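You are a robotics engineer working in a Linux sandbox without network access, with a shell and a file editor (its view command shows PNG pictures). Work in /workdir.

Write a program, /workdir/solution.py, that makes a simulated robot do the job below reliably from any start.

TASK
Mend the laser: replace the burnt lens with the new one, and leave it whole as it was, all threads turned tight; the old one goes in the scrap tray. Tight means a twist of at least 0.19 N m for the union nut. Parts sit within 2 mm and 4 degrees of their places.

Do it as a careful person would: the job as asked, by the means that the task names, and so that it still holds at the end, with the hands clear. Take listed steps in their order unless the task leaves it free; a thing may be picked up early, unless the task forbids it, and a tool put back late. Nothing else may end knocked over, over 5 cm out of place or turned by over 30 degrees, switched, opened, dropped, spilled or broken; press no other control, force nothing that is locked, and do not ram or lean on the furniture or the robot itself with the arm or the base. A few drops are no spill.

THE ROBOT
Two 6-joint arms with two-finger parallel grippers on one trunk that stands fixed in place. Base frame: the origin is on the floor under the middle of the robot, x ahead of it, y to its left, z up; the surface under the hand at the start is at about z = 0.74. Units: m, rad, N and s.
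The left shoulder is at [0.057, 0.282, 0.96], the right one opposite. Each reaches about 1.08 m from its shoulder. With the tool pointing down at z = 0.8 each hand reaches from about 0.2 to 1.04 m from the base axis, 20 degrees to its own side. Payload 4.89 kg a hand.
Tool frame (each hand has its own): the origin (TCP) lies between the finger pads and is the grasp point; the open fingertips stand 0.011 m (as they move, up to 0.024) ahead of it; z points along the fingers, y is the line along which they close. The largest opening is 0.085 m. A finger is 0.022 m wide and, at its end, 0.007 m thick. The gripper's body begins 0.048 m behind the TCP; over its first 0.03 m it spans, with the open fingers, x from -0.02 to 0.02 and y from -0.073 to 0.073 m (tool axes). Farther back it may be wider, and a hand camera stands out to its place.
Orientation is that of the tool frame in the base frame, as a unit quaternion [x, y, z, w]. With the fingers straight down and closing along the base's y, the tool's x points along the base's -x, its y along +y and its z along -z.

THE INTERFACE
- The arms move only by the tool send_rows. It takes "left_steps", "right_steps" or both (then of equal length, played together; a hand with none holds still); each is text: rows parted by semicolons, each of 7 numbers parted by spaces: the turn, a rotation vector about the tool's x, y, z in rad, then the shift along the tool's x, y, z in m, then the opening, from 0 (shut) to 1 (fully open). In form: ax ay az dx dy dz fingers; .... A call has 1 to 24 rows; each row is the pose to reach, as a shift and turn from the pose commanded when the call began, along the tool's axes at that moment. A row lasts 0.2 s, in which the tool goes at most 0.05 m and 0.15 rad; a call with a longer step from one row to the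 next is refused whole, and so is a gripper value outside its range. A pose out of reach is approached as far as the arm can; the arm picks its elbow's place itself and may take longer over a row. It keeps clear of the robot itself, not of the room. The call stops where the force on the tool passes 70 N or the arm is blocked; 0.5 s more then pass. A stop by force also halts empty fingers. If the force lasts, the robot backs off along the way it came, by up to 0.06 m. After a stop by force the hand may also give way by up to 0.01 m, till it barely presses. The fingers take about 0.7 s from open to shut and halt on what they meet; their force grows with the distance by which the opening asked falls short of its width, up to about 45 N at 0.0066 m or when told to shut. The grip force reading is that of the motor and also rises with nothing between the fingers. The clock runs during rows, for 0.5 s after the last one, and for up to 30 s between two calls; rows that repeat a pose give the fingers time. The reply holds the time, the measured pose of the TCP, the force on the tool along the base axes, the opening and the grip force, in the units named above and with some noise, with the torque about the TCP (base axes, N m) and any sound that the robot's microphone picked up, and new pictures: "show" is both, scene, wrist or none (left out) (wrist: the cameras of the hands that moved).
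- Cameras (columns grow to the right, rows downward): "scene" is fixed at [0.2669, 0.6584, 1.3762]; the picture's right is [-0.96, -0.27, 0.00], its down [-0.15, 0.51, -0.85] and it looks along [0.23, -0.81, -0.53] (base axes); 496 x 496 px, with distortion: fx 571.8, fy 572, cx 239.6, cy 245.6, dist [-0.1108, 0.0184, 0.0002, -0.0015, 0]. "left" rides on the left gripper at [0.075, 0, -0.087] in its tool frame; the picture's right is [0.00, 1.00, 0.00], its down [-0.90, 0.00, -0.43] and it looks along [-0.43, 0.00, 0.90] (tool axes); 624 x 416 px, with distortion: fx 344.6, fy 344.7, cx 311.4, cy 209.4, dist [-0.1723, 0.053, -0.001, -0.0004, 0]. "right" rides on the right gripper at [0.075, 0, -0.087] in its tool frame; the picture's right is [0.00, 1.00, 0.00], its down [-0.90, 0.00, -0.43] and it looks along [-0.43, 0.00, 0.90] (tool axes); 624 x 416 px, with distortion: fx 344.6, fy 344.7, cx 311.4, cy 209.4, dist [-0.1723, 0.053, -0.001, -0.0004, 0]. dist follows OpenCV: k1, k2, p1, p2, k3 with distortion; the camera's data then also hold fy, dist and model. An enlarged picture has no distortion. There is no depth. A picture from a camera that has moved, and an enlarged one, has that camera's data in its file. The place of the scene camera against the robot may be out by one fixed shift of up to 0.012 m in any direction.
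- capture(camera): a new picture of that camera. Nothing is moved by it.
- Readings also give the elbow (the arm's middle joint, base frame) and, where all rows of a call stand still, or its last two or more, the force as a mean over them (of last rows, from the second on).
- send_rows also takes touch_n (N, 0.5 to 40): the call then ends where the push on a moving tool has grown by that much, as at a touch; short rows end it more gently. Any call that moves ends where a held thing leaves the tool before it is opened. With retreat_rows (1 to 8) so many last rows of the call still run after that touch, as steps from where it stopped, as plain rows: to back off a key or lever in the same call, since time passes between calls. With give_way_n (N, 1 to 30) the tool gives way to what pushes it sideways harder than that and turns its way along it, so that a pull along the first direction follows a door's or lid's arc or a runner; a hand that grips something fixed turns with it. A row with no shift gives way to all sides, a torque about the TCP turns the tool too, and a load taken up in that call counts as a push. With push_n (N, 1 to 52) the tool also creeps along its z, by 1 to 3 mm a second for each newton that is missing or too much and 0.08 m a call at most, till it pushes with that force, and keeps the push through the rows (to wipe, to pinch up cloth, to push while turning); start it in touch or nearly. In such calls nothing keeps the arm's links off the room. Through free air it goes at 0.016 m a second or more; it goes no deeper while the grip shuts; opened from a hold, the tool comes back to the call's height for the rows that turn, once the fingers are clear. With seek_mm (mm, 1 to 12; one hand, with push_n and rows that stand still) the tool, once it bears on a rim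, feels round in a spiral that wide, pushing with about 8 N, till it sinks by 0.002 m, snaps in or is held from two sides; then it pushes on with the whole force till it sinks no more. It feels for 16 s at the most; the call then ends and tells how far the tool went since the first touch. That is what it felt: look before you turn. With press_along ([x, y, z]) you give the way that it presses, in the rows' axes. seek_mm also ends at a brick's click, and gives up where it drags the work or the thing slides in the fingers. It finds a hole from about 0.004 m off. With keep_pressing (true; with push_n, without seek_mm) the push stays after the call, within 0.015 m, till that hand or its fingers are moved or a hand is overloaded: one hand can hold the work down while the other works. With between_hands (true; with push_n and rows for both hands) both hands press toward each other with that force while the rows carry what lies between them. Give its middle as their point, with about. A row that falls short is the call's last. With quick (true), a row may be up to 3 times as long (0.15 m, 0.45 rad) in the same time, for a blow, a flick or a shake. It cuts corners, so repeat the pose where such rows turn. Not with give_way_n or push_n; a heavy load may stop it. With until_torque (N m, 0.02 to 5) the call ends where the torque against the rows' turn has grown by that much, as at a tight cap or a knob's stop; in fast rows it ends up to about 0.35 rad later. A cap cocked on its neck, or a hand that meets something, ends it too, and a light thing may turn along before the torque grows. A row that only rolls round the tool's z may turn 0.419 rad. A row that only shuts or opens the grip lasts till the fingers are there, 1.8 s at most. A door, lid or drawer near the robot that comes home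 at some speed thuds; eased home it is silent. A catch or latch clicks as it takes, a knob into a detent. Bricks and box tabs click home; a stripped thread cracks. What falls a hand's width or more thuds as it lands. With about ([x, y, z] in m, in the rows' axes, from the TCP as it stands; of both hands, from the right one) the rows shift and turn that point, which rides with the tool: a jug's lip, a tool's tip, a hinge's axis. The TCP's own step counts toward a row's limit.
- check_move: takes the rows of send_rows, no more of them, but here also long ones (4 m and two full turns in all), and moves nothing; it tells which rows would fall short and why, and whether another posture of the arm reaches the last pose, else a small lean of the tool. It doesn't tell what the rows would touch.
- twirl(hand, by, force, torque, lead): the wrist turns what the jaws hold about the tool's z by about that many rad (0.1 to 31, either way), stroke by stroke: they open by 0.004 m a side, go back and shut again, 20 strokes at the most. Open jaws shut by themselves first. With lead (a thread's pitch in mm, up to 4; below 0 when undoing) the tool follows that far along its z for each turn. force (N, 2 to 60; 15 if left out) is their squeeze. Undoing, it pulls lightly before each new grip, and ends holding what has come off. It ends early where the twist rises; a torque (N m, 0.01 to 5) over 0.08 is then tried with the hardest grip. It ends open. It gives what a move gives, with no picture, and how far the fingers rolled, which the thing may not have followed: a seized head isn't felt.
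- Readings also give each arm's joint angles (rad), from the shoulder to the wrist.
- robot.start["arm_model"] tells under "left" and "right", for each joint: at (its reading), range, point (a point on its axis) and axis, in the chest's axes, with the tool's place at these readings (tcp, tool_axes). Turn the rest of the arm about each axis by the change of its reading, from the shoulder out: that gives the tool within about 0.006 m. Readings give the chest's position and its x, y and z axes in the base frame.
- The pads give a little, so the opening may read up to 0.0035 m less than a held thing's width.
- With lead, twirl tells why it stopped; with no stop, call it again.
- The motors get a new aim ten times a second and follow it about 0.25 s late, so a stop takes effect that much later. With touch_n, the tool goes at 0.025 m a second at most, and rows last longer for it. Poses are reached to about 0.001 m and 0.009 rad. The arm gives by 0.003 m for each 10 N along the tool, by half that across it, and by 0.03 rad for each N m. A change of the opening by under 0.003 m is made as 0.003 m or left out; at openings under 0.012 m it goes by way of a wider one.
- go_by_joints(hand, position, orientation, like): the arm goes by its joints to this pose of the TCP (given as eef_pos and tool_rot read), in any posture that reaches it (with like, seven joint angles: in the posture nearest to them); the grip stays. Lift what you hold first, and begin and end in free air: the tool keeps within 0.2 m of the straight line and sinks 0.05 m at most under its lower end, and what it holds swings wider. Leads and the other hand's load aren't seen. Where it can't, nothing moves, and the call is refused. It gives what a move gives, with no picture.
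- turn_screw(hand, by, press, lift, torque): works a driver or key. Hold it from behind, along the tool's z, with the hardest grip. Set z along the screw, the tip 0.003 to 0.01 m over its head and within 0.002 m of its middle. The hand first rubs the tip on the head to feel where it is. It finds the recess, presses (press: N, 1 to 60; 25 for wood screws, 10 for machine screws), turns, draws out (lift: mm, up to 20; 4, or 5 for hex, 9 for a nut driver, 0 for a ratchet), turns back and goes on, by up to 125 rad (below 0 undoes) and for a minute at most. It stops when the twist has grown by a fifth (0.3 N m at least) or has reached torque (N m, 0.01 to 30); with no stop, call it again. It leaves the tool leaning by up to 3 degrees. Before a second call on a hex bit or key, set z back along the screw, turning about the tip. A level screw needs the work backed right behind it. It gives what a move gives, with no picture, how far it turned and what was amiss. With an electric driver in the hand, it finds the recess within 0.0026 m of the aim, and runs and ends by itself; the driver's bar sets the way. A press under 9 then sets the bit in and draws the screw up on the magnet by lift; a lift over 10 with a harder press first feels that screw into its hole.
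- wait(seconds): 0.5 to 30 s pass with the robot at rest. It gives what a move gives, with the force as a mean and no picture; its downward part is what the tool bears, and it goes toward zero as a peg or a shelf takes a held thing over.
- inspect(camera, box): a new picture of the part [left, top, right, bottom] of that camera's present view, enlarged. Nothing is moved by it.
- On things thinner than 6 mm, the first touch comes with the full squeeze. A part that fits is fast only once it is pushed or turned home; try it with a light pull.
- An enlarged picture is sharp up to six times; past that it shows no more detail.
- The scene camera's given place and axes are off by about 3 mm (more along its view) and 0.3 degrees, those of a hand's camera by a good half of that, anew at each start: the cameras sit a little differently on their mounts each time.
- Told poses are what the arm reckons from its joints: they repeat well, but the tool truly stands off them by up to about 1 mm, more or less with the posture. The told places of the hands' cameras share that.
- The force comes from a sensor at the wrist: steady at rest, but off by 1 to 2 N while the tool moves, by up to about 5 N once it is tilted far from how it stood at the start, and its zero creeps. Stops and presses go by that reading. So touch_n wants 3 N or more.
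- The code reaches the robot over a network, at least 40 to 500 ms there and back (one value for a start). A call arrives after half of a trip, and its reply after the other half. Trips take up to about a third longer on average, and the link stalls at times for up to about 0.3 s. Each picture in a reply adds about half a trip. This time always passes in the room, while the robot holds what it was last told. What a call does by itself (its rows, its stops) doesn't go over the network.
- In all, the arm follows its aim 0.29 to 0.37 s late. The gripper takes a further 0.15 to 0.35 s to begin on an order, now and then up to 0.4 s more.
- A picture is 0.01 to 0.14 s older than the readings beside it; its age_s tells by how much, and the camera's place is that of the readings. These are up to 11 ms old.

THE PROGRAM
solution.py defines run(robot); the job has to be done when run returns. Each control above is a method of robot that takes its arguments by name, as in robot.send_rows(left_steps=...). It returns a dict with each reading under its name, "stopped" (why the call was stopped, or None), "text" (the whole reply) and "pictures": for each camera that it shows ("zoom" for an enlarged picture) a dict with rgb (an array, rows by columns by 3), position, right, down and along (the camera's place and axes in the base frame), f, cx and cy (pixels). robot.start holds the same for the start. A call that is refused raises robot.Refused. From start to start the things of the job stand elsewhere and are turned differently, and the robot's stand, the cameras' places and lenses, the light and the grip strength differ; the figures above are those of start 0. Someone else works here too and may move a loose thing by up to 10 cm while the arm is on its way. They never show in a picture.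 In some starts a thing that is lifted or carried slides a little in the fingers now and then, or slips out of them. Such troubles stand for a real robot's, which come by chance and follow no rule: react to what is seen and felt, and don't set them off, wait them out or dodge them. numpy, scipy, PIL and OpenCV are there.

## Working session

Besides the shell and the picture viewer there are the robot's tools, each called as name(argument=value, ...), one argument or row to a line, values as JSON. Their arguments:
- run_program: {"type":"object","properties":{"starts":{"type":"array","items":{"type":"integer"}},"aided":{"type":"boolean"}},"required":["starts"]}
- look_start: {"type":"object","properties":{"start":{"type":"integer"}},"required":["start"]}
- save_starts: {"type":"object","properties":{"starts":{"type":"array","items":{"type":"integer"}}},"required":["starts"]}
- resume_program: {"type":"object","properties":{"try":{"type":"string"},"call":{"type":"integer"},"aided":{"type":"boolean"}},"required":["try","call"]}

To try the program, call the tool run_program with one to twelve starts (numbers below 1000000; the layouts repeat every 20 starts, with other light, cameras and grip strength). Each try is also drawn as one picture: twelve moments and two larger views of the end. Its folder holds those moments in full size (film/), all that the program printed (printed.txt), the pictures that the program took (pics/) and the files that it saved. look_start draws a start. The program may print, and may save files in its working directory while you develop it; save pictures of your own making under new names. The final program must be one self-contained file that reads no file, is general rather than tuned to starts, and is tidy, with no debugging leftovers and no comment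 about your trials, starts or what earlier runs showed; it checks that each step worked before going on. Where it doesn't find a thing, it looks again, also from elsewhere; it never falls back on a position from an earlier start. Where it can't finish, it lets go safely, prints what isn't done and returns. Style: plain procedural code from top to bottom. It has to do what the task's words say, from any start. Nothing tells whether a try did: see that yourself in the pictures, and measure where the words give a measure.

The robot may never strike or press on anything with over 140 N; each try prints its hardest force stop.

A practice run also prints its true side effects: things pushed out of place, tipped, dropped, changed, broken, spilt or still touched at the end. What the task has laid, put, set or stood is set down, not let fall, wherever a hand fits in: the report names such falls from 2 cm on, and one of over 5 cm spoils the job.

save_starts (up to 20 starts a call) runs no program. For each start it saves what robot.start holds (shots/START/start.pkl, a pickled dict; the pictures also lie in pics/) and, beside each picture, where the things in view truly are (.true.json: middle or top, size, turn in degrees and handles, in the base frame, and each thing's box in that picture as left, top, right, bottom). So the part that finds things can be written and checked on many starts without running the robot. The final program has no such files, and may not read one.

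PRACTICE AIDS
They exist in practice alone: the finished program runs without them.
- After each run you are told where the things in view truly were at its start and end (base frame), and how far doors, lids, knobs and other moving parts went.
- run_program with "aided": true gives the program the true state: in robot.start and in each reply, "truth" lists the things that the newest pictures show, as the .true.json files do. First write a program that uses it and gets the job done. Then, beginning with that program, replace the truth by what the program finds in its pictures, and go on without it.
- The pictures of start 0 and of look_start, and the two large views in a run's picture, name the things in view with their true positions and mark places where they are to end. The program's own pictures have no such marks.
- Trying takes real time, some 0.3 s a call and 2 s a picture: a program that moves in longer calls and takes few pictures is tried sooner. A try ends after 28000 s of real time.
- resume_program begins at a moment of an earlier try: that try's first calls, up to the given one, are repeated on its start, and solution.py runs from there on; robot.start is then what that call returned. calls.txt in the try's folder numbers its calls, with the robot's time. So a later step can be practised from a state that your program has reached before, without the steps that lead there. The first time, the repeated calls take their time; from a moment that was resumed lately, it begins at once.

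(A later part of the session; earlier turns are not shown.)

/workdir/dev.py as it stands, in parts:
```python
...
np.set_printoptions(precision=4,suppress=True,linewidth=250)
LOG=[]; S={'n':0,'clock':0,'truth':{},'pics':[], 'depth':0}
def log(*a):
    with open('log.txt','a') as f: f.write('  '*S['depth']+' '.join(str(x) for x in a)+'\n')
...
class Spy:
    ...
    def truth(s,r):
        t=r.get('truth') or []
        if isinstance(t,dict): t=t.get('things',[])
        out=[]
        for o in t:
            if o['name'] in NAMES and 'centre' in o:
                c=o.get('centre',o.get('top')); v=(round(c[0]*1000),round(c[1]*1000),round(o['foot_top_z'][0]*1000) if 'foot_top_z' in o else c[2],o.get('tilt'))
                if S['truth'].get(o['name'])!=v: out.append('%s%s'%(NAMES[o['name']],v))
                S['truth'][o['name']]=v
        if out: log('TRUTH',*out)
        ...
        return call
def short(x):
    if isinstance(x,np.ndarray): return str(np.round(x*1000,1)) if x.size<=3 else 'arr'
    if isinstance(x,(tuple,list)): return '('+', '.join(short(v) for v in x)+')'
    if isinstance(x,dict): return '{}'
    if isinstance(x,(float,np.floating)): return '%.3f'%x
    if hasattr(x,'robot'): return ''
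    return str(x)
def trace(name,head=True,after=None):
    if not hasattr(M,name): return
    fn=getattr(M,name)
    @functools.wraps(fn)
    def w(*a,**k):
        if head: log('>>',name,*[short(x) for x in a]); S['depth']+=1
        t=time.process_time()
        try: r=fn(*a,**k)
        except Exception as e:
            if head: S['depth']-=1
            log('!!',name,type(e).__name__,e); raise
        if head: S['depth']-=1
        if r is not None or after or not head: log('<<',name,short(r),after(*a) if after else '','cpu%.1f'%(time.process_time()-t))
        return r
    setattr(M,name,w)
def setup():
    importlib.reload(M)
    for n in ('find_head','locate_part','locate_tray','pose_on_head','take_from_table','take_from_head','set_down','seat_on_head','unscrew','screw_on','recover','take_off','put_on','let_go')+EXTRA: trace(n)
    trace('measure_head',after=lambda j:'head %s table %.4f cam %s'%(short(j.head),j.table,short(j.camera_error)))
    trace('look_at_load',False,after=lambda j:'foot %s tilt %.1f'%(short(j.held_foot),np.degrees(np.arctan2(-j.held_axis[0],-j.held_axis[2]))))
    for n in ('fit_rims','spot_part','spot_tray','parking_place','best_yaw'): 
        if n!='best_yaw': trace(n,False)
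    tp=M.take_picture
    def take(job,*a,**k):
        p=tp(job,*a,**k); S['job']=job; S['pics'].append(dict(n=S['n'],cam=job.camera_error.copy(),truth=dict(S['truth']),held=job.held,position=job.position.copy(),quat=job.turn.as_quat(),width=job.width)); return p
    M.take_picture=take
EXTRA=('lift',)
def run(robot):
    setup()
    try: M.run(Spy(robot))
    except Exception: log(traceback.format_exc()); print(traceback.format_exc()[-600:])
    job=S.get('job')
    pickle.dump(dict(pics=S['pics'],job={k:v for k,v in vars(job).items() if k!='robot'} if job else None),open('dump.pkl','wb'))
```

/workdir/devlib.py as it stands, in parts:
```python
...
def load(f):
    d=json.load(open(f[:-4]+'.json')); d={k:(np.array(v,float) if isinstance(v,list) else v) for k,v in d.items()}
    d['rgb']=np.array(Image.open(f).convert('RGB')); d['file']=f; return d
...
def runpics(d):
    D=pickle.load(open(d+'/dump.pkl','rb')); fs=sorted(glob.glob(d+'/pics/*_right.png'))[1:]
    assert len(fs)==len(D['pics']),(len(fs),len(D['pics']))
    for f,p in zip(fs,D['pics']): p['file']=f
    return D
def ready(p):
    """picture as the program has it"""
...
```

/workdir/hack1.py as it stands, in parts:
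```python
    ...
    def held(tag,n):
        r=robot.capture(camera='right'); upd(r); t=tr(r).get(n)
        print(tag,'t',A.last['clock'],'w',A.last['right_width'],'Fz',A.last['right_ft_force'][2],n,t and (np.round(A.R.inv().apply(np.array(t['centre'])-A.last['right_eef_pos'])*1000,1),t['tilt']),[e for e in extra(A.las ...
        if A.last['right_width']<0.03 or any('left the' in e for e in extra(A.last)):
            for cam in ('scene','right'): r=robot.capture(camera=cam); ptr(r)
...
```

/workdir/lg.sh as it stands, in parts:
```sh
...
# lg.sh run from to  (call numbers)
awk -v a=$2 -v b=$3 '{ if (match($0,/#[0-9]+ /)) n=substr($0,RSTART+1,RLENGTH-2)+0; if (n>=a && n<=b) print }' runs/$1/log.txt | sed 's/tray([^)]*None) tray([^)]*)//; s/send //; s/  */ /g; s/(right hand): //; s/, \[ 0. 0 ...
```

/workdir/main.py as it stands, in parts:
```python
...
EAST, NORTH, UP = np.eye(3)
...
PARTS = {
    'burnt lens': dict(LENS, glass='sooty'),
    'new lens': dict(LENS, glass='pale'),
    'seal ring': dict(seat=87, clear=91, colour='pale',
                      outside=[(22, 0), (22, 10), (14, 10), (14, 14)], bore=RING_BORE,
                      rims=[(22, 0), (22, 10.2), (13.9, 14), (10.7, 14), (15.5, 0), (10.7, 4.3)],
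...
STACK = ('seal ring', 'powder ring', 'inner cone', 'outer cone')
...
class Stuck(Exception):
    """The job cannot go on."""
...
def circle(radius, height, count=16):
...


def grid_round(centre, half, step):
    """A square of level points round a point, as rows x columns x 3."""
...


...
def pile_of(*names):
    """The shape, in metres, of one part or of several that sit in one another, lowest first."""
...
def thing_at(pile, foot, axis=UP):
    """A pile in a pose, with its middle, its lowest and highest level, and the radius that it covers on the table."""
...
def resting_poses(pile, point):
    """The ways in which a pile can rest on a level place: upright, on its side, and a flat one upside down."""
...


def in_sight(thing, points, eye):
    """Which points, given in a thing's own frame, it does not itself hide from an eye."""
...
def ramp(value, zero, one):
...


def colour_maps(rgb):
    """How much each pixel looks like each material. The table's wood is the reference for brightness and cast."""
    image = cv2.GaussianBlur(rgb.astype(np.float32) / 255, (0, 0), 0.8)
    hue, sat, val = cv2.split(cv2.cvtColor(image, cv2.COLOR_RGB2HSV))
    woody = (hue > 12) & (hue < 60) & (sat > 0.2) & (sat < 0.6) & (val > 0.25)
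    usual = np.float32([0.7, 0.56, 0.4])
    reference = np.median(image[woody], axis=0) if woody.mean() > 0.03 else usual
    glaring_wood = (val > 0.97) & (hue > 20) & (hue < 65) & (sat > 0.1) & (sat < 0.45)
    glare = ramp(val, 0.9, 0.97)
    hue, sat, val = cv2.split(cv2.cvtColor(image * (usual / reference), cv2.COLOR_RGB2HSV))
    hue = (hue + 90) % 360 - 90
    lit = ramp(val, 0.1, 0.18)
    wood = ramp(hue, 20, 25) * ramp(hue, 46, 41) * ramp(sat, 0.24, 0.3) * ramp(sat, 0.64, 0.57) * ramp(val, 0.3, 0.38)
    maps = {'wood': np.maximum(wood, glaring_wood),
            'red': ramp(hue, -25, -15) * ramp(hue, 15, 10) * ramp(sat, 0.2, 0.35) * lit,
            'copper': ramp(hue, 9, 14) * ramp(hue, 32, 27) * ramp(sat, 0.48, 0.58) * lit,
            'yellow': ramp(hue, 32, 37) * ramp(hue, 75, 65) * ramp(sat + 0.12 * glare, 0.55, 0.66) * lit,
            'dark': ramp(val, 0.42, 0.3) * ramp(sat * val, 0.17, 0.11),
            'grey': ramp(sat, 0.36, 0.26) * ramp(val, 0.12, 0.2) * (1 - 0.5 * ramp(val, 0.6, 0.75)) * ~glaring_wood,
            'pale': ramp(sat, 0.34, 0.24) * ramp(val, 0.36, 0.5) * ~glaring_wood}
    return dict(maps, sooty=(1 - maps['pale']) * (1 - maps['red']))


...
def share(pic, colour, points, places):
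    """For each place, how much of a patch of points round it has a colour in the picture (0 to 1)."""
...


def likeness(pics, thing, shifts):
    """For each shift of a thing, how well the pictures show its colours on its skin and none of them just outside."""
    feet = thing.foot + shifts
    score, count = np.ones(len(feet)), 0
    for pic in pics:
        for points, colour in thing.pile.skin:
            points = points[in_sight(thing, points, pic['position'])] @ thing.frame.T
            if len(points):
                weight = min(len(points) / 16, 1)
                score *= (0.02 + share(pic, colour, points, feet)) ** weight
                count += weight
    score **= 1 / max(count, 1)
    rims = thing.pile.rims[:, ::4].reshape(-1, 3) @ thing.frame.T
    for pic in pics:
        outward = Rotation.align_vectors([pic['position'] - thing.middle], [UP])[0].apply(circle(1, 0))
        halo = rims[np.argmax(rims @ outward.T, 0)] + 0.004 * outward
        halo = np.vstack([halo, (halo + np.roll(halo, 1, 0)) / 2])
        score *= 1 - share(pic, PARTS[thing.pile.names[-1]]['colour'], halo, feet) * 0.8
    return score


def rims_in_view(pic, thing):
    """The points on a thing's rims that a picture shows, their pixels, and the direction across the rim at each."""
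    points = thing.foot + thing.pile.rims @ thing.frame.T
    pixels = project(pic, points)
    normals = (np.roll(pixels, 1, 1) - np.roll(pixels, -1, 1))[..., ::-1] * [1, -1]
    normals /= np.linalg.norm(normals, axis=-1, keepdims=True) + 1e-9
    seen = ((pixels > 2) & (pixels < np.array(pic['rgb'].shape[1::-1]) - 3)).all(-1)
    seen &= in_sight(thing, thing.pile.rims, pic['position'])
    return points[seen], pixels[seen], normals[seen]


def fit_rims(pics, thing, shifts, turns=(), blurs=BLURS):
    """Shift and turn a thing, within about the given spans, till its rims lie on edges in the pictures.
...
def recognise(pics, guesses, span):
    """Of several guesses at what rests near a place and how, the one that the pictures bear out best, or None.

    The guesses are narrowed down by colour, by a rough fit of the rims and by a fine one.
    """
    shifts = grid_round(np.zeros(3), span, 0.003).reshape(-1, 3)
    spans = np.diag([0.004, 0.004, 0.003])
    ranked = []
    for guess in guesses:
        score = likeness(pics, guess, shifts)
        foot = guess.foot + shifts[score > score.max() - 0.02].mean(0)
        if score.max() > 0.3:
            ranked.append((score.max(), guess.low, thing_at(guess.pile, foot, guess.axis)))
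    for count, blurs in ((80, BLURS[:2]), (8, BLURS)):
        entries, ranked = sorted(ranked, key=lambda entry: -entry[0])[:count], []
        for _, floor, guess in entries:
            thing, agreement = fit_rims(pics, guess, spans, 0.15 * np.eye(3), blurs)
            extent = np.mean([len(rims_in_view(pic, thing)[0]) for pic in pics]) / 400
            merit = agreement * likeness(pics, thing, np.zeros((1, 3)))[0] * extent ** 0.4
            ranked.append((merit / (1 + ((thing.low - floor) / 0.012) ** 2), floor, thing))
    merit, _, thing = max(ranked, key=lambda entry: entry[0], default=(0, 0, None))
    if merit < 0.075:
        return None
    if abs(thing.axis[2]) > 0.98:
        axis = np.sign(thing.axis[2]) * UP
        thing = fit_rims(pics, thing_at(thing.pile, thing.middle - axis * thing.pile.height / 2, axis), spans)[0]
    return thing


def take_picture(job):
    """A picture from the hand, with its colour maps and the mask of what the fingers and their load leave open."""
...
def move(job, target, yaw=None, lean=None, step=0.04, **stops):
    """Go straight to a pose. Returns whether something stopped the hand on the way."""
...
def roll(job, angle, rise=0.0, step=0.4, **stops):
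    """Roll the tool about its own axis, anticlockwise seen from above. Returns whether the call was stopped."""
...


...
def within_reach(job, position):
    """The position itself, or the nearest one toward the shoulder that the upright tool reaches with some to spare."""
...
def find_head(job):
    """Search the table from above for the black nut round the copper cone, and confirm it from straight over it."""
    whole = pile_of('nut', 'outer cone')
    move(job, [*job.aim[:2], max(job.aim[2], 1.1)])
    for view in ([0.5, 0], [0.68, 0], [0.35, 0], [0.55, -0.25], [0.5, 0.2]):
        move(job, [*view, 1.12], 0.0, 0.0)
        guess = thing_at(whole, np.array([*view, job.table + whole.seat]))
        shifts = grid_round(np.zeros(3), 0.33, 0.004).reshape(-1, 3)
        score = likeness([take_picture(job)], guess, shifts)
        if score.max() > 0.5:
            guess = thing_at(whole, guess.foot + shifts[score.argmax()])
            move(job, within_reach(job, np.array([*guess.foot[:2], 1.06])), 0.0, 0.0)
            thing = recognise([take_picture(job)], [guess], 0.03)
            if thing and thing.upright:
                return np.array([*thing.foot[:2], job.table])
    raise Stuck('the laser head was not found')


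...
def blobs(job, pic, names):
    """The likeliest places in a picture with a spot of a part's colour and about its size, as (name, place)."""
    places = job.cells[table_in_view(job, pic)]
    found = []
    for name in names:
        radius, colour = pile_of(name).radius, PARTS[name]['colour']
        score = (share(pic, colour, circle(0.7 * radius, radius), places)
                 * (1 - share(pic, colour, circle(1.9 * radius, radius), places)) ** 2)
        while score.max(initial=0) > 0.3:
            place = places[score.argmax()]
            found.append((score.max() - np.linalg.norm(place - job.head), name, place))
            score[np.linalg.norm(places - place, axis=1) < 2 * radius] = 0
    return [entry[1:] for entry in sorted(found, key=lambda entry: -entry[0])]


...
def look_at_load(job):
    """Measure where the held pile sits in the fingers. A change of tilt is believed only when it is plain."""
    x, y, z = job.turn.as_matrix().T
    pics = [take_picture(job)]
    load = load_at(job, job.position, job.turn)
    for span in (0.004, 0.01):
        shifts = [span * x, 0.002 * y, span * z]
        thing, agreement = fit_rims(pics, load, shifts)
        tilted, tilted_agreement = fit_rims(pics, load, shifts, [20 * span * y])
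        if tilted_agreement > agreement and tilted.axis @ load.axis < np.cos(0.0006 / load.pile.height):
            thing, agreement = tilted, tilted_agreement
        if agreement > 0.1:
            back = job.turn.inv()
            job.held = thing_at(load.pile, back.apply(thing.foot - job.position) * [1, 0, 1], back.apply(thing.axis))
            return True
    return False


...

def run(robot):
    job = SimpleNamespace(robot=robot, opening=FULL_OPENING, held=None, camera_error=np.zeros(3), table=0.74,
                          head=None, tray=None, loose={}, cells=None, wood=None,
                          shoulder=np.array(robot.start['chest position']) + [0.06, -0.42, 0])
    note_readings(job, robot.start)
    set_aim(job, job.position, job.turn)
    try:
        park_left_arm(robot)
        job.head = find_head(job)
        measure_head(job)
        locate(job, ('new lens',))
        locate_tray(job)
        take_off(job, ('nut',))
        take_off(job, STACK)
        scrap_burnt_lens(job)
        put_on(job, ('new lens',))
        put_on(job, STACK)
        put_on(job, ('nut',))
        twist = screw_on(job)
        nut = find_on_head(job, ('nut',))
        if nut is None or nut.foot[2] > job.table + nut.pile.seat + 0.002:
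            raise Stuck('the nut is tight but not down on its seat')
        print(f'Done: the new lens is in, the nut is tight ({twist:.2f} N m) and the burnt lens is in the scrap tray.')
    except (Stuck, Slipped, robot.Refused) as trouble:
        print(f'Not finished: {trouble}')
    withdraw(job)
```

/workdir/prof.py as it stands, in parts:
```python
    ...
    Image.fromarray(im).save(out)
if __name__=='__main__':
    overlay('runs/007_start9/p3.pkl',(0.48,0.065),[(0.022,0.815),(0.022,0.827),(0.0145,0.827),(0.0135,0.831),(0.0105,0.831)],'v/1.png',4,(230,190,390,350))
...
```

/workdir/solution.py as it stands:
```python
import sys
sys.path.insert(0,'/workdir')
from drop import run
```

```bash
cd /workdir && python3 - <<'EOF'
s=open('main.py').read()
s=s.replace("'dark': ramp(val, 0.42, 0.3) *","'dark': ramp(val, 0.54, 0.38) *")
s=s.replace('''def likeness(pics, thing, shifts):''','''def peaks(places, score, least, apart):
    """The places with the highest scores over a least one, best first and no nearer to one another than given."""
    found = []
    while score.max(initial=least) > least:
        found.append((score.max(), places[score.argmax()]))
        score = np.where(np.linalg.norm(places - found[-1][1], axis=1) < apart, least, score)
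    return found


def likeness(pics, thing, shifts):''')
old=s[s.index("        guess = thing_at(whole, np.array([*view, job.table + whole.seat]))"):s.index("    raise Stuck('the laser head was not found')")]
s=s.replace(old,'''        pics = [take_picture(job)]
        guess = thing_at(whole, np.array([*view, job.table + whole.seat]))
        shifts = grid_round(np.zeros(3), 0.33, 0.004).reshape(-1, 3)
        feet = peaks(guess.foot + shifts, likeness(pics, guess, shifts), 0.4, 0.04)
        thing = recognise(pics, [thing_at(whole, foot) for _, foot in feet[:6]], 0.009)
        if thing:
            move(job, within_reach(job, np.array([*thing.foot[:2], 1.06])), 0.0, 0.0)
            thing = recognise([take_picture(job)], [thing_at(whole, np.array([*thing.foot[:2], guess.foot[2]]))], 0.03)
        if thing and thing.upright:
            return np.array([*thing.foot[:2], job.table])
''')
old=s[s.index("        while score.max(initial=0) > 0.3:"):s.index("    return [entry[1:] for entry in sorted(found")]
s=s.replace(old,'''        found += [(value - np.linalg.norm(place - job.head), name, place)
                  for value, place in peaks(places, score, 0.3, 2 * radius)]
''')
open('main.py','w').write(s)
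EOF
cat > t6.py <<'EOF'
import glob
import main as M
from devlib import *
np.set_printoptions(precision=1,suppress=True,linewidth=200)
whole=M.pile_of('nut','outer cone')
def merit(pics,thing):
    t,a=M.fit_rims(pics,thing,np.diag([.002,.002,.002]),blurs=(1,.6))
    return a*M.likeness(pics,t,np.zeros((1,3)))[0]*(np.mean([len(M.rims_in_view(p,t)[0]) for p in pics])/400)**.4
for d in sorted(glob.glob('runs/01[6789]*')+glob.glob('runs/020*')):
    try: D=runpics(d)
    except Exception as e: continue
    head=D['job']['head']; pics=[ready(D['pics'][0])]
    guess=M.thing_at(whole,np.array([.5,0,.804])); shifts=M.grid_round(np.zeros(3),0.33,0.004).reshape(-1,3)
    feet=M.peaks(guess.foot+shifts,M.likeness(pics,guess,shifts),0.4,0.04)
    t=M.recognise(pics,[M.thing_at(whole,f) for _,f in feet[:6]],0.009)
    t2=M.recognise([ready(D['pics'][1])],[M.thing_at(whole,head+.064*M.UP)],0.03)
    print(d[5:],['%.2f@%d m%.3f'%(v,np.linalg.norm((f-head)[:2])*1000,merit(pics,M.fit_rims(pics,M.thing_at(whole,f),np.diag([.004,.004,.003]))[0])) for v,f in feet[:3]],t and ((t.foot-head)*1000,t.upright),t2 and '%.3f'%merit([ready(D['pics'][1])],t2))
EOF
python3 t6.py
```

```text
016_start22 ['1.01@2 m0.161', '0.85@186 m0.030'] (array([-2.2, -3.5, 57.4]), np.True_) 0.216
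016_start23 ['1.02@2 m0.218', '0.80@176 m0.026'] (array([-1.7,  0.9, 64.9]), np.True_) 0.241
016_start24 ['1.01@1 m0.218'] (array([ 1. ,  1.6, 62.3]), np.True_) 0.238
016_start25 ['0.91@1 m0.158', '0.73@175 m0.031'] None 0.203
016_start28 ['0.89@1 m0.146', '0.78@206 m0.041'] (array([ 0.9, -1.2, 65.8]), np.True_) 0.235
016_start29 ['1.01@1 m0.180', '0.79@207 m0.027'] (array([-1.5, -1. , 63.1]), np.True_) 0.202
016_start30 ['1.02@2 m0.191'] (array([-0.5, -2.7, 62.4]), np.True_) 0.207
016_start31 ['1.02@3 m0.196', '0.78@200 m0.028'] (array([-0.8,  1.5, 66.1]), np.True_) 0.203
016_start32 ['0.98@3 m0.153', '0.79@226 m0.040'] (array([-0.5, -0.6, 54.5]), np.True_) 0.214
016_start33 ['1.02@5 m0.184', '0.79@206 m0.036'] (array([-1.9, -2.6, 65.5]), np.True_) 0.203
016_start35 ['1.01@3 m0.176', '0.70@158 m0.024'] (array([ 0.5, -1.1, 53. ]), np.True_) 0.216
016_start36 ['1.00@2 m0.180', '0.81@240 m0.032'] (array([-0.5, -0.4, 62. ]), np.True_) 0.230
019_start33 ['1.02@5 m0.187', '0.78@209 m0.027'] (array([-2.5, -3.4, 68.5]), np.True_) 0.201
019_start40 ['1.01@4 m0.158', '0.74@173 m0.035'] (array([-3.1,  0.6, 63.1]), np.True_) 0.173
019_start41 ['1.02@2 m0.210', '0.79@157 m0.036'] (array([-1.5,  0.6, 65.4]), np.True_) 0.232
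019_start42 ['1.02@2 m0.181', '0.76@181 m0.034'] (array([ 1.1, -1.4, 60.4]), np.True_) 0.228
019_start43 ['1.02@2 m0.219', '0.79@181 m0.026'] (array([-0.2, -0.1, 65.3]), np.True_) 0.227
019_start44 ['0.99@4 m0.214'] (array([-1.3, -0.8, 65.1]), np.True_) 0.222
019_start45 ['0.93@2 m0.153', '0.73@172 m0.029'] (array([ 0.8,  0.4, 57.8]), np.True_) 0.214
019_start46 ['1.02@2 m0.215', '0.76@227 m0.026'] (array([-0.5, -1.6, 65.5]), np.True_) 0.226
019_start47 ['0.93@4 m0.149'] (array([ 0.6, -2.2, 61.8]), np.True_) 0.194
019_start48 ['0.94@2 m0.156', '0.79@202 m0.036'] (array([ 0.9, -1.2, 60. ]), np.True_) 0.243
019_start49 ['1.01@0 m0.182', '0.77@211 m0.030'] (array([ 0.1,  0.1, 59.1]), np.True_) 0.207
019_start50 ['1.02@1 m0.191'] (array([-1. , -0.6, 61.8]), np.True_) 0.218
020_start1000 ['0.99@3 m0.192', '0.75@176 m0.031'] (array([-1.4, -1.1, 64.6]), np.True_) 0.198
020_start1001 ['1.02@1 m0.195', '0.78@156 m0.027'] (array([ 1.2, -0.8, 63.9]), np.True_) 0.205
020_start1002 ['1.02@2 m0.173', '0.77@182 m0.037'] (array([-0.9,  0.7, 58.9]), np.True_) 0.228
020_start1003 ['1.02@4 m0.203', '0.77@175 m0.024'] (array([-2. , -4.8, 67.7]), np.True_) 0.210
020_start1004 ['1.02@0 m0.210'] (array([-1.1, -0.8, 66.2]), np.True_) 0.224
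020_start1005 ['0.90@3 m0.173', '0.71@176 m0.033'] (array([ 0.9,  3.4, 56.5]), np.True_) 0.231
020_start1006 ['1.02@5 m0.225', '0.77@223 m0.035'] (array([-2.7,  1.2, 65.3]), np.True_) 0.239
020_start1008 ['0.94@1 m0.132', '0.76@200 m0.052'] None 0.222
020_start1009 ['0.96@0 m0.198', '0.81@211 m0.022'] (array([-0.3, -0.3, 64.9]), np.True_) 0.229
```

```bash
cd /workdir && python3 - <<'EOF'
s=open('main.py').read()
old=s[s.index("        pics = [take_picture(job)]\n        guess = thing_at(whole"):s.index("    raise Stuck('the laser head was not found')")]
s=s.replace(old,'''        guess = thing_at(whole, np.array([*view, job.table + whole.seat]))
        for _, foot in peaks(guess.foot + shifts, likeness([take_picture(job)], guess, shifts), 0.6, 0.04)[:2]:
            move(job, within_reach(job, np.array([*foot[:2], 1.06])), 0.0, 0.0)
            thing = recognise([take_picture(job)], [thing_at(whole, foot)], 0.03)
            if thing and thing.upright:
                return np.array([*thing.foot[:2], job.table])
''')
s=s.replace('''    whole = pile_of('nut', 'outer cone')
    move(job''','''    whole = pile_of('nut', 'outer cone')
    shifts = grid_round(np.zeros(3), 0.33, 0.004).reshape(-1, 3)
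    move(job''')
open('main.py','w').write(s)

d=open('dev.py').read()
a=d.index("def short(x):"); b=d.index("def trace(")
d=d[:a]+'''def short(x):
    if isinstance(x,np.ndarray): return str(np.round(x*1000,1)) if x.size<=3 else 'arr'
    if isinstance(x,(tuple,list)): return '('+', '.join(short(v) for v in x)+')' if len(x)<7 else 'list%d'%len(x)
    if isinstance(x,dict): return '{}'
    if isinstance(x,(float,np.floating)): return '%.3f'%x
    if hasattr(x,'robot'): return ''
    if hasattr(x,'pile'): return '<%s foot %s tilt %.0f hd %.0f>'%('+'.join(n.split()[0] for n in x.pile.names),short(x.foot),np.degrees(np.arccos(np.clip(x.axis[2],-1,1))),np.degrees(np.arctan2(x.axis[1],x.axis[0])))
    return str(x)
'''+d[b:]
a=d.index("def setup():"); b=d.index("def run(robot):")
d=d[:a]+'''def setup():
    importlib.reload(M)
    for n in ('find_head','locate','locate_tray','find_on_head','take','park','set_down','seat_on_head','unscrew','screw_on','recover','take_off','put_on','let_go','lift','reach_for','scrap_burnt_lens','withdraw'): trace(n)
    trace('measure_head',after=lambda j:'head %s table %.4f cam %s'%(short(j.head),j.table,short(j.camera_error)))
    trace('look_at_load',False,after=lambda j:'foot %s tilt %.1f'%(short(j.held.foot),np.degrees(np.arctan2(-j.held.axis[0],-j.held.axis[2]))))
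    for n in ('spot_tray','parking_pose','choose_grip','blobs'): trace(n,False)
    rec=M.recognise; fr=M.fit_rims
    def recognise(pics,guesses,span):
        S['quiet']=True; t=time.process_time(); r=rec(pics,guesses,span); m=0
        if r is not None:
            q,a=fr(pics,r,np.eye(3)*.001,blurs=(.6,)); l=M.likeness(pics,r,np.zeros((1,3)))[0]; m=a*l*(np.mean([len(M.rims_in_view(p,r)[0]) for p in pics])/400)**.4
        S['quiet']=False; log('<< recognise n%d'%len(guesses),short(r),'merit %.3f'%m,'pic%d'%len(S['pics']),'cpu%.1f'%(time.process_time()-t)); return r
    def fit_rims(*a,**k):
        r=fr(*a,**k)
        if not S.get('quiet'): log('<< fit_rims',short(r))
        return r
    M.recognise=recognise; M.fit_rims=fit_rims
    tp=M.take_picture
    def take(job,*a,**k):
        p=tp(job,*a,**k); S['job']=job; h=job.held
        S['pics'].append(dict(n=S['n'],cam=job.camera_error.copy(),truth=dict(S['truth']),full=dict(S['full']),held=h and (h.pile.names,h.foot,h.axis),position=job.position.copy(),quat=job.turn.as_quat(),width=job.width)); return p
    M.take_picture=take
def finish():
    job=S.get('job')
    pickle.dump(dict(pics=S['pics'],job={k:v for k,v in vars(job).items() if k!='robot'} if job else None),open('dump.pkl','wb'))
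def run(robot,patch=None):
    setup(); spy=Spy(robot)
    if patch: patch(spy)
    try: M.run(spy)
    except Exception: log(traceback.format_exc()); print(traceback.format_exc()[-600:])
    finish()
'''
d=d.replace("'depth':0}","'depth':0,'full':{}}").replace("                S['truth'][o['name']]=v","                S['truth'][o['name']]=v; S['full'][o['name']]=o")
open('dev.py','w').write(d)
EOF
echo "import sys
sys.path.insert(0,'/workdir')
from dev import run" > solution.py; cat solution.py; ls runs | tail -3; nproc
```

```text
import sys
sys.path.insert(0,'/workdir')
from dev import run
020_start1006
020_start1008
020_start1009
2
```

run_program(
  starts=[0,7,12],
  aided=true,
)

```text
start 0: the program ran to its end; ended at 624 s after 325 calls; force stops 0; side effects: none; picture: runs/021_start0/film.png
truly, at the start (base frame, m): new lens middle [0.573, 0.05, 0.748], turned 166.0 degrees; outer cone middle [0.48, 0.065, 0.876], turned -90.0 degrees; union nut middle [0.48, 0.065, 0.839], turned -90.0 degrees; scrap tray top [0.536, -0.076, 0.744], turned 117.0 degrees; black sample mount middle [0.5, -0.2, 0.75], turned -90.0 degrees; scrap tray middle [0.536, -0.076, 0.752], turned -63.0 degrees; sample box left back ear middle [0.549, -0.289, 0.741], turned to 0.0 degrees (shut 90.0, open 0.0); green sample mount middle [0.39, -0.2, 0.75], turned -90.0 degrees; nozzle tip middle [0.405, 0.312, 0.756], turned 90.0 degrees; sample box left side middle [0.453, -0.289, 0.741], turned to 0.0 degrees (shut 90.0, open 0.0); nozzle tip middle [0.405, 0.362, 0.756], turned 90.0 degrees; nozzle tip middle [0.355, 0.312, 0.756], turned 90.0 degrees; sample box left lid wing middle [0.643, -0.298, 0.741], turned to 0.0 degrees (shut 90.0, open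 0.0); nozzle tip middle [0.355, 0.362, 0.756], turned 90.0 degrees; blue tray middle [0.555, 0.408, 0.757], turned -90.0 degrees; head leaflet middle [0.73, 0.038, 0.873], turned -89.0 degrees
truly, at the end (base frame, m): new lens middle [0.48, 0.065, 0.823], turned 149.0 degrees; inner cone middle [0.479, 0.065, 0.867], turned -107.0 degrees; outer cone middle [0.479, 0.065, 0.876], turned -107.0 degrees; union nut middle [0.48, 0.065, 0.839], turned 99.0 degrees; burnt lens middle [0.536, -0.077, 0.752], turned -99.0 degrees; scrap tray top [0.536, -0.076, 0.744], turned 117.0 degrees; head leaflet middle [0.73, 0.038, 0.873], turned -89.0 degrees; scrap tray middle [0.536, -0.076, 0.752], turned -63.0 degrees; nozzle tip middle [0.405, 0.312, 0.756], turned 90.0 degrees; black sample mount middle [0.5, -0.2, 0.75], turned -90.0 degrees; nozzle tip middle [0.405, 0.362, 0.756], turned 90.0 degrees; blue tray middle [0.555, 0.408, 0.757], turned -90.0 degrees; nozzle tip middle [0.355, 0.312, 0.756], turned 90.0 degrees; nozzle tip middle [0.355, 0.362, 0.756], turned 90.0 degrees; green sample mount middle [0.39, -0.2, 0.75], turned -90.0 degrees
truly, parts that move: sample box left back ear turns from 90 (shut) to 0 (open) degrees: 0 at the start, 0 to 0 on the way, 0 at the end; sample box left side turns from 90 (shut) to 0 (open) degrees: 0 at the start, 0 to 0 on the way, 0 at the end; sample box left lid wing turns from 90 (shut) to 0 (open) degrees: 0 at the start, 0 to 0 on the way, 0 at the end; sample box left front ear turns from 90 (shut) to 0 (open) degrees: 0 at the start, 0 to 0 on the way, 0 at the end; sample box back wall turns from 90 (shut) to 0 (open) degrees: -0 at the start, -0 to -0 on the way, -0 at the end; sample box lid turns from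 90 (shut) to 0 (open) degrees: 0 at the start, 0 to 0 on the way, 0 at the end
Done: the new lens is in, the nut is tight (0.44 N m) and the burnt lens is in the scrap tray.

start 7: the program ran to its end; ended at 521 s after 299 calls; force stops 0; side effects: none; picture: runs/021_start7/film.png
truly, at the start (base frame, m): new lens middle [0.809, -0.054, 0.748], turned 102.0 degrees; outer cone middle [0.78, 0.065, 0.876], turned -90.0 degrees; union nut middle [0.78, 0.065, 0.839], turned -90.0 degrees; scrap tray top [0.906, -0.086, 0.744], turned 91.0 degrees; nozzle tip middle [0.605, 0.312, 0.756], turned 90.0 degrees; nozzle tip middle [0.655, 0.312, 0.756], turned 90.0 degrees; nozzle tip middle [0.605, 0.362, 0.756], turned 90.0 degrees; nozzle tip middle [0.655, 0.362, 0.756], turned 90.0 degrees; nozzle tip middle [0.705, 0.312, 0.756], turned 90.0 degrees; sample box left front ear middle [0.656, -0.289, 0.741], turned to 0.0 degrees (shut 90.0, open 0.0); green sample mount middle [0.69, -0.2, 0.75], turned -90.0 degrees; nozzle tip middle [0.705, 0.362, 0.756], turned 90.0 degrees; sample box inner wall middle [0.612, -0.4, 0.741], turned to 0.0 degrees (shut 90.0, open 0.0); sample box wall top middle [0.634, -0.4, 0.741], turned to 0.0 degrees (shut 90.0, open 0.0); sample box front wall middle [0.657, -0.4, 0.741], turned to -0.0 degrees (shut 90.0, open 0.0)
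truly, at the end (base frame, m): inner cone middle [0.779, 0.064, 0.867], turned -74.0 degrees; outer cone middle [0.779, 0.065, 0.876], turned -74.0 degrees; union nut middle [0.78, 0.065, 0.839], turned 103.0 degrees; burnt lens middle [0.904, -0.085, 0.752], turned -98.0 degrees; scrap tray top [0.906, -0.086, 0.744], turned 91.0 degrees; scrap tray middle [0.906, -0.086, 0.752], turned -89.0 degrees; nozzle tip middle [0.705, 0.312, 0.756], turned 90.0 degrees; black sample mount middle [0.8, -0.2, 0.75], turned -90.0 degrees; head leaflet middle [1.115, 0.069, 0.873], turned -84.0 degrees; nozzle tip middle [0.655, 0.312, 0.756], turned 90.0 degrees; green sample mount middle [0.69, -0.2, 0.75], turned -90.0 degrees; nozzle tip middle [0.605, 0.312, 0.756], turned 90.0 degrees; nozzle tip middle [0.705, 0.362, 0.756], turned 90.0 degrees; nozzle tip middle [0.605, 0.362, 0.756], turned 90.0 degrees; nozzle tip middle [0.655, 0.362, 0.756], turned 90.0 degrees
truly, parts that move: sample box left front ear turns from 90 (shut) to 0 (open) degrees: 0 at the start, 0 to 0 on the way, 0 at the end; sample box inner wall turns from 90 (shut) to 0 (open) degrees: 0 at the start, 0 to 0 on the way, 0 at the end; sample box wall top turns from 90 (shut) to 0 (open) degrees: 0 at the start, 0 to 0 on the way, 0 at the end; sample box front wall turns from 90 (shut) to 0 (open) degrees: -0 at the start, -0 to -0 on the way, -0 at the end; sample box left side turns from 90 (shut) to 0 (open) degrees: 0 at the start, 0 to 0 on the way, 0 at the end; sample box left back ear turns from 90 (shut) to 0 (open) degrees: 0 at the start, 0 to 0 on the way, 0 at the end; sample box left lid wing turns from 90 (shut) to 0 (open) degrees: 0 at the start, 0 to 0 on the way, 0 at the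 end; sample box back wall turns from 90 (shut) to 0 (open) degrees: -0 at the start, -0 to -0 on the way, -0 at the end
Not finished: the nut is tight but not down on its seat

start 12: the program ran to its end; ended at 489 s after 297 calls; force stops 0; side effects: none; picture: runs/021_start12/film.png
truly, at the start (base frame, m): new lens middle [0.335, 0.006, 0.748], turned 103.0 degrees; outer cone middle [0.43, -0.035, 0.876], turned -90.0 degrees; union nut middle [0.43, -0.035, 0.839], turned -90.0 degrees; scrap tray top [0.556, -0.12, 0.744], turned 87.0 degrees; box leaflet middle [0.819, -0.5, 0.873], turned -90.0 degrees; sample box left lid wing middle [0.593, -0.398, 0.741], turned to 0.0 degrees (shut 90.0, open 0.0); sample box lid flap middle [0.677, -0.5, 0.741], turned to 0.0 degrees (shut 90.0, open 0.0); sample box lid middle [0.591, -0.5, 0.741], turned to 0.0 degrees (shut 90.0, open 0.0); blue tray middle [0.505, 0.308, 0.757], turned -90.0 degrees; sample box left back ear middle [0.499, -0.389, 0.741], turned to 0.0 degrees (shut 90.0, open 0.0); sample box back wall middle [0.5, -0.5, 0.741], turned to -0.0 degrees (shut 90.0, open 0.0); sample box right lid wing middle [0.593, -0.602, 0.741], turned to 0.0 degrees (shut 90.0, open 0.0); black sample mount middle [0.45, -0.3, 0.75], turned -90.0 degrees; head leaflet middle [0.764, -0.017, 0.873], turned -81.0 degrees; nozzle tip middle [0.355, 0.212, 0.756], turned 90.0 degrees; nozzle tip middle [0.355, 0.262, 0.756], turned 90.0 degrees
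truly, at the end (base frame, m): inner cone middle [0.431, -0.035, 0.867], turned -108.0 degrees; outer cone middle [0.431, -0.035, 0.876], turned -108.0 degrees; union nut middle [0.43, -0.035, 0.839], turned 82.0 degrees; burnt lens middle [0.556, -0.12, 0.752], turned -47.0 degrees; scrap tray top [0.556, -0.12, 0.744], turned 87.0 degrees; scrap tray middle [0.556, -0.12, 0.752], turned -93.0 degrees; nozzle tip middle [0.355, 0.212, 0.756], turned 90.0 degrees; head leaflet middle [0.764, -0.017, 0.873], turned -81.0 degrees; black sample mount middle [0.45, -0.3, 0.75], turned -90.0 degrees; nozzle tip middle [0.305, 0.212, 0.756], turned 90.0 degrees; green sample mount middle [0.34, -0.3, 0.75], turned -90.0 degrees; nozzle tip middle [0.255, 0.212, 0.756], turned 90.0 degrees; nozzle tip middle [0.355, 0.262, 0.756], turned 90.0 degrees; blue tray middle [0.505, 0.308, 0.757], turned -90.0 degrees; nozzle tip middle [0.305, 0.262, 0.756], turned 90.0 degrees
truly, parts that move: sample box left lid wing turns from 90 (shut) to 0 (open) degrees: 0 at the start, 0 to 0 on the way, 0 at the end; sample box lid flap turns from 90 (shut) to 0 (open) degrees: 0 at the start, 0 to 0 on the way, 0 at the end; sample box lid turns from 90 (shut) to 0 (open) degrees: 0 at the start, 0 to 0 on the way, 0 at the end; sample box left back ear turns from 90 (shut) to 0 (open) degrees: 0 at the start, 0 to 0 on the way, 0 at the end; sample box back wall turns from 90 (shut) to 0 (open) degrees: -0 at the start, -0 to -0 on the way, -0 at the end; sample box right lid wing turns from 90 (shut) to 0 (open) degrees: 0 at the start, 0 to 0 on the way, 0 at the end; sample box left side turns from 90 (shut) to 0 (open) degrees: 0 at the start, 0 to 0 on the way, 0 at the end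; sample box right back ear turns from 90 (shut) to 0 (open) degrees: 0 at the start, 0 to 0 on the way, 0 at the end
Not finished: the nut is tight but not down on its seat
```

```bash
cd /workdir && for s in 0 7 12; do echo == $s; grep -E '>> (take_off|put_on|scrap|screw_on|locate |recover)|recognise|!!|TRUTH.*(nut|new|burnt|cone)' runs/021_start$s/log.txt | sed 's/tray([^)]*)//g; s/  */ /g' | grep -v TRUTH | cut -c1-150; done
```

```text
== 0
 << recognise n1 <nut+outer foot [482.3 65. 800.1] tilt 0 hd 0> merit 0.203 pic2 cpu0.3
>> locate (new lens)
 << recognise n18 <new foot [573.4 49.4 739.5] tilt 0 hd 0> merit 0.181 pic10 cpu1.7
>> take_off (nut)
 << recognise n1 None merit 0.000 pic16 cpu0.0
>> take_off (seal ring, powder ring, inner cone, outer cone)
 << recognise n4 None merit 0.000 pic20 cpu0.0
>> scrap_burnt_lens 
 << recognise n1 <burnt foot [480.2 64.9 816.1] tilt 0 hd 0> merit 0.159 pic22 cpu0.3
 >> locate (burnt lens)
 << recognise n18 <burnt foot [535.3 -77.6 745.5] tilt 0 hd 0> merit 0.140 pic27 cpu1.8
>> put_on (new lens)
 >> locate (new lens)
 << recognise n18 <new foot [573.4 49.5 740.3] tilt 0 hd 0> merit 0.167 pic29 cpu2.2
 << recognise n1 <new foot [480.3 64.7 815.7] tilt 0 hd 0> merit 0.175 pic34 cpu0.3
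>> put_on (seal ring, powder ring, inner cone, outer cone)
 >> locate (seal ring, powder ring, inner cone, outer cone)
 << recognise n285 <seal+powder+inner+outer foot [562. 174.9 740.7] tilt 0 hd 0> merit 0.187 pic36 cpu6.0
 << recognise n4 <seal+powder+inner+outer foot [479.5 65.2 827.2] tilt 0 hd 0> merit 0.201 pic41 cpu0.9
>> put_on (nut)
 >> locate (nut)
 << recognise n18 <nut foot [368.1 70.2 740. ] tilt 0 hd 0> merit 0.182 pic43 cpu1.3
 << recognise n1 <nut foot [480.1 64.9 808.9] tilt 0 hd 0> merit 0.093 pic48 cpu0.5
>> screw_on 
 << recognise n1 <nut foot [480.2 64.8 804.3] tilt 0 hd 0> merit 0.085 pic50 cpu0.5
== 7
 << recognise n1 <nut+outer foot [779.3 66.2 802.8] tilt 0 hd 0> merit 0.199 pic2 cpu0.3
>> locate (new lens)
 << recognise n18 <new foot [808.7 -53.4 739.5] tilt 0 hd 0> merit 0.142 pic10 cpu1.7
>> take_off (nut)
 << recognise n1 None merit 0.000 pic16 cpu0.0
>> take_off (seal ring, powder ring, inner cone, outer cone)
 << recognise n4 None merit 0.000 pic20 cpu0.0
>> scrap_burnt_lens 
 << recognise n1 <burnt foot [779.2 65.8 814.9] tilt 0 hd 0> merit 0.166 pic22 cpu0.3
 >> locate (burnt lens)
 << recognise n18 <burnt foot [903.2 -83.8 743.2] tilt 0 hd 0> merit 0.145 pic27 cpu1.7
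>> put_on (new lens)
 >> locate (new lens)
 << recognise n18 <new foot [808.6 -53.3 739.1] tilt 0 hd 0> merit 0.164 pic29 cpu1.7
 << recognise n1 <new foot [779.1 65.6 815.2] tilt 0 hd 0> merit 0.165 pic34 cpu0.4
>> put_on (seal ring, powder ring, inner cone, outer cone)
 >> locate (seal ring, powder ring, inner cone, outer cone)
 << recognise n285 <seal+powder+inner+outer foot [680. -33.8 740.1] tilt 0 hd 0> merit 0.183 pic36 cpu5.3
 << recognise n4 <seal+powder+inner+outer foot [778.4 65.4 826.8] tilt 0 hd 0> merit 0.187 pic41 cpu0.8
>> put_on (nut)
 >> locate (nut)
 << recognise n18 <nut foot [663.8 71.1 740.2] tilt 0 hd 0> merit 0.160 pic43 cpu1.3
 << recognise n1 <nut foot [779. 65.7 808.8] tilt 0 hd 0> merit 0.086 pic48 cpu0.5
>> screw_on 
 << recognise n1 None merit 0.000 pic50 cpu0.2
== 12
 << recognise n1 <nut+outer foot [430. -33.4 806.5] tilt 0 hd 0> merit 0.237 pic2 cpu0.3
>> locate (new lens)
 << recognise n18 <new foot [335.6 7.1 739.2] tilt 0 hd 0> merit 0.182 pic10 cpu1.8
>> take_off (nut)
 << recognise n1 None merit 0.000 pic16 cpu0.0
>> take_off (seal ring, powder ring, inner cone, outer cone)
 << recognise n4 None merit 0.000 pic20 cpu0.0
>> scrap_burnt_lens 
 << recognise n1 <burnt foot [430.5 -34.5 815.2] tilt 0 hd 0> merit 0.191 pic22 cpu0.3
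 >> locate (burnt lens)
 << recognise n18 <burnt foot [ 557.6 -118.9 742.7] tilt 0 hd 0> merit 0.169 pic27 cpu1.7
>> put_on (new lens)
 >> locate (new lens)
 << recognise n18 <new foot [335.5 7.4 738.9] tilt 0 hd 0> merit 0.196 pic29 cpu1.8
 << recognise n1 <new foot [431.2 -34.4 814.8] tilt 0 hd 0> merit 0.200 pic34 cpu0.4
>> put_on (seal ring, powder ring, inner cone, outer cone)
 >> locate (seal ring, powder ring, inner cone, outer cone)
 << recognise n285 <seal+powder+inner+outer foot [555.8 16.6 739.8] tilt 0 hd 0> merit 0.204 pic36 cpu5.3
 << recognise n4 <seal+powder+inner+outer foot [431.5 -33.9 827.1] tilt 0 hd 0> merit 0.220 pic41 cpu0.8
>> put_on (nut)
 >> locate (nut)
 << recognise n18 <nut foot [315.1 -87.5 739.5] tilt 0 hd 0> merit 0.189 pic43 cpu1.4
 << recognise n1 <nut foot [430.4 -34.5 808.6] tilt 0 hd 0> merit 0.083 pic48 cpu0.4
>> screw_on 
 << recognise n1 None merit 0.000 pic50 cpu0.2
```

```bash
cd /workdir && cat t1.py; cat t2.py | head -40
```

```text
import pickle,glob,time,sys
import p1 as M; sys.modules['main']=M
from devlib import *
np.set_printoptions(precision=1,suppress=True)
runs=[M.STACK[i:j] for i in range(4) for j in range(i+1,5)]
ab=lambda t:''.join(n[0] for n in t.pile.names)
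for d in sorted(glob.glob('runs/020_*')):
    T=pickle.load(open(d+'/full.pkl','rb')); D=runpics(d); ps=D['pics'][14:]
    for k in range(0,len(ps),2):
        pics=[ready(p) for p in ps[k:k+2]]; c=np.array([*ps[k]['position'][:2],0.74])
        near=[(n[0],T[n]['tilt'],round(T[n]['foot_top_z'][0]*1000)-740) for n in M.STACK if np.linalg.norm(np.array(T[n]['centre'][:2])-c[:2])<0.025]
        t=time.time(); fits=M.recognise(pics,[g for r in runs for g in M.resting_poses(M.pile_of(*r),c+[.005,-.004,0])],0.024)
        print(d[-4:],near,'%.1fs'%(time.time()-t))
        print('      ',' | '.join('%s t%.0f z%.0f m%.3f'%(ab(t),np.degrees(np.arccos(t.axis[2])),t.low*1000-740,m) for m,t,a,s in [f for i,f in enumerate(fits) if not any(g[1].pile is f[1].pile and g[1].axis@f[1].axis>.97 for g in fits[:i])][:3]))
import pickle,glob,time,sys
import p1 as M; sys.modules['main']=M
from devlib import *
np.set_printoptions(precision=1,suppress=True,linewidth=200)
POSE=pickle.load(open('poses020.pkl','rb')); ims=[]
for s,n in ((1003,'inner cone'),(1006,'inner cone'),(1002,'powder ring')):
    d='runs/020_start%d'%s;T=pickle.load(open(d+'/full.pkl','rb')); D=runpics(d); c=np.array(T[n]['centre'])
    pics=[ready(p) for p in sorted(D['pics'][14:],key=lambda p:np.linalg.norm(p['position'][:2]-c[:2]))[:2]]
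    f,a=POSE[s,n]; t=M.thing_at(M.pile_of(n),f,a); sh=M.grid_round(np.zeros(3),0.024,0.003).reshape(-1,3)
    print(s,'true heading %.0f'%np.degrees(np.arctan2(a[1],a[0])),'like',M.likeness(pics,t,np.zeros((1,3))),'agree',M.fit_rims(pics,t,0.002*np.eye(3))[1])
    out=[]
    for g in M.resting_poses(t.pile,np.array([*c[:2],.74])):
        sc=M.likeness(pics,g,sh); out.append((sc.max(),np.degrees(np.arccos(g.axis[2])),np.degrees(np.arctan2(g.axis[1],g.axis[0])),sh[sc.argmax()][:2]*1000))
    print('   ',' '.join('%.2f t%.0f h%.0f %s'%o for o in sorted(out,key=lambda o:-o[0])[:7]))
    for p in pics:
        im,A=crop(p,c,0.05,200); m=cv2.warpAffine(p[M.PARTS[n]['colour']].astype(np.float32),A,(200,200)); ims+=[im,np.dstack([(m*255).astype(np.uint8)]*3)]
sheet(ims,4,'a.png')
```

```bash
cd /workdir && python3 - <<'EOF'
s=open('main.py').read()
old=s[s.index("def likeness(pics, thing, shifts):"):s.index("def rims_in_view(pic, thing):")]
s=s.replace(old,'''def likeness(pics, thing, shifts):
    """For each shift of a thing, how well the pictures show its colours on its skin (0 to 1)."""
    score, count = np.ones(len(shifts)), 0
    for pic in pics:
        for points, colour in thing.pile.skin:
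            points = points[in_sight(thing, points, pic['position'])] @ thing.frame.T
            if len(points):
                weight = min(len(points) / 16, 1)
                score *= (0.02 + share(pic, colour, points, thing.foot + shifts)) ** weight
                count += weight
    return score ** (1 / max(count, 1))


def contrast(pics, thing, shifts):
    """For each shift of a thing, how free of its colour the pictures are just outside its outline (0.4 to 1)."""
    rims = thing.pile.rims[:, ::4].reshape(-1, 3) @ thing.frame.T
    shares = []
    for pic in pics:
        outward = Rotation.align_vectors([pic['position'] - thing.middle], [UP])[0].apply(circle(1, 0))
        halo = rims[np.argmax(rims @ outward.T, 0)] + 0.004 * outward
        halo = np.vstack([halo, (halo + np.roll(halo, 1, 0)) / 2])
        shares.append(share(pic, PARTS[thing.pile.names[-1]]['colour'], halo, thing.foot + shifts))
    return 1 - 0.6 * np.mean(shares, 0)


''')
s=s.replace("        score = likeness(pics, guess, shifts)\n        foot = guess.foot + shifts[score > score.max() - 0.02].mean(0)\n        if score.max() > 0.3:",
"        score = likeness(pics, guess, shifts) * contrast(pics, guess, shifts)\n        foot = guess.foot + shifts[score > score.max() - 0.02].mean(0)\n        if score.max() > 0.25:")
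open('main.py','w').write(s)
EOF
cat > t1.py <<'EOF'
import pickle,glob,time,sys,inspect
import main as M
from devlib import *
np.set_printoptions(precision=1,suppress=True)
src=inspect.getsource(M.recognise).replace("    merit, _, thing = max(","    RANK[:]=sorted(ranked,key=lambda e:-e[0])\n    merit, _, thing = max(")
M.RANK=[]; exec(src,vars(M))
runs=[M.STACK[i:j] for i in range(4) for j in range(i+1,5)]
ab=lambda t:''.join(n[0] for n in t.pile.names)
def top(n=3):
    f=M.RANK; f=[e for i,e in enumerate(f) if not any(g[2].pile is e[2].pile and g[2].axis@e[2].axis>.97 for g in f[:i])][:n]
    return ' | '.join('%s t%.0f z%.0f m%.3f'%(ab(t),np.degrees(np.arccos(np.clip(t.axis[2],-1,1))),t.low*1000-740,m) for m,_,t in f)
if __name__=='__main__':
  for d in sorted(glob.glob('runs/020_*')):
    T=pickle.load(open(d+'/full.pkl','rb')); D=runpics(d); ps=D['pics'][14:]
    for k in range(0,len(ps),2):
        pics=[ready(p) for p in ps[k:k+2]]; c=np.array([*ps[k]['position'][:2],0.74])
        near=[(n[0],T[n]['tilt'],round(T[n]['foot_top_z'][0]*1000)-740) for n in M.STACK if np.linalg.norm(np.array(T[n]['centre'][:2])-c[:2])<0.025]
        t=time.time(); M.recognise(pics,[g for r in runs for g in M.resting_poses(M.pile_of(*r),c+[.005,-.004,0])],0.024)
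        print(d[-4:],near,'=>',top())
EOF
python3 t1.py
```

```text
1000 [('s', 180, 12), ('p', 180, 0)] => sp t174 z-4 m0.207 | s t175 z8 m0.162 | s t25 z-4 m0.104
1000 [('i', 121, -13), ('o', 121, -16)] => io t121 z-3 m0.148 | i t124 z3 m0.120 | i t110 z-1 m0.079
1001 [('s', 0, 0), ('p', 0, 10), ('i', 0, 22), ('o', 0, 32)] => spio t1 z1 m0.170 | pio t0 z11 m0.095 | o t90 z-5 m0.079
1002 [('s', 0, 0)] => s t4 z-2 m0.180 | s t175 z-4 m0.117 | s t86 z1 m0.060
1002 [('p', 180, 0)] => p t176 z-1 m0.153 | s t88 z-2 m0.107 | p t9 z-1 m0.107
1002 [('i', 89, -6), ('o', 117, -15)] => i t89 z-1 m0.112 | s t89 z-4 m0.103 | s t92 z-3 m0.092
1002 [('i', 89, -6), ('o', 117, -15)] => o t118 z-1 m0.105 | io t81 z-3 m0.070 | i t90 z-3 m0.064
1003 [('s', 180, 12), ('p', 180, 0)] => sp t171 z-4 m0.208 | s t173 z8 m0.162 | s t21 z6 m0.124
1003 [('i', 125, -22)] => i t123 z-3 m0.135 | i t111 z-5 m0.058 | i t91 z-2 m0.055
1003 [('o', 122, -18)] => o t121 z-3 m0.146 | o t102 z-3 m0.056 | o t77 z3 m0.042
1004 [('s', 0, 0), ('p', 0, 10), ('i', 0, 22), ('o', 0, 32)] => spio t1 z-1 m0.188 | pio t1 z9 m0.123 | o t104 z2 m0.101
1005 [('s', 0, 0), ('p', 0, 10), ('i', 0, 22), ('o', 0, 32)] => spio t1 z-2 m0.171 | pio t1 z8 m0.116 | s t84 z-5 m0.063
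1006 [('s', 0, 0), ('p', 0, 10)] => sp t3 z-3 m0.159 | p t175 z5 m0.120 | p t1 z8 m0.112
1006 [('i', 102, -10)] => i t100 z-1 m0.143 | o t122 z-2 m0.139 | s t99 z-1 m0.134
1006 [('o', 121, -16)] => o t122 z-1 m0.153 | o t92 z2 m0.080 | o t103 z3 m0.058
1008 [('s', 0, 0), ('p', 0, 10)] => sp t2 z0 m0.164 | p t179 z8 m0.094 | p t1 z11 m0.086
1008 [('i', 121, -13), ('o', 121, -16)] => io t119 z-1 m0.179 | s t119 z4 m0.067 | i t111 z-2 m0.057
1009 [('s', 0, 0), ('p', 0, 10), ('i', 0, 22), ('o', 0, 32)] => spio t2 z0 m0.173 | pio t1 z10 m0.102 | o t72 z-8 m0.087
```

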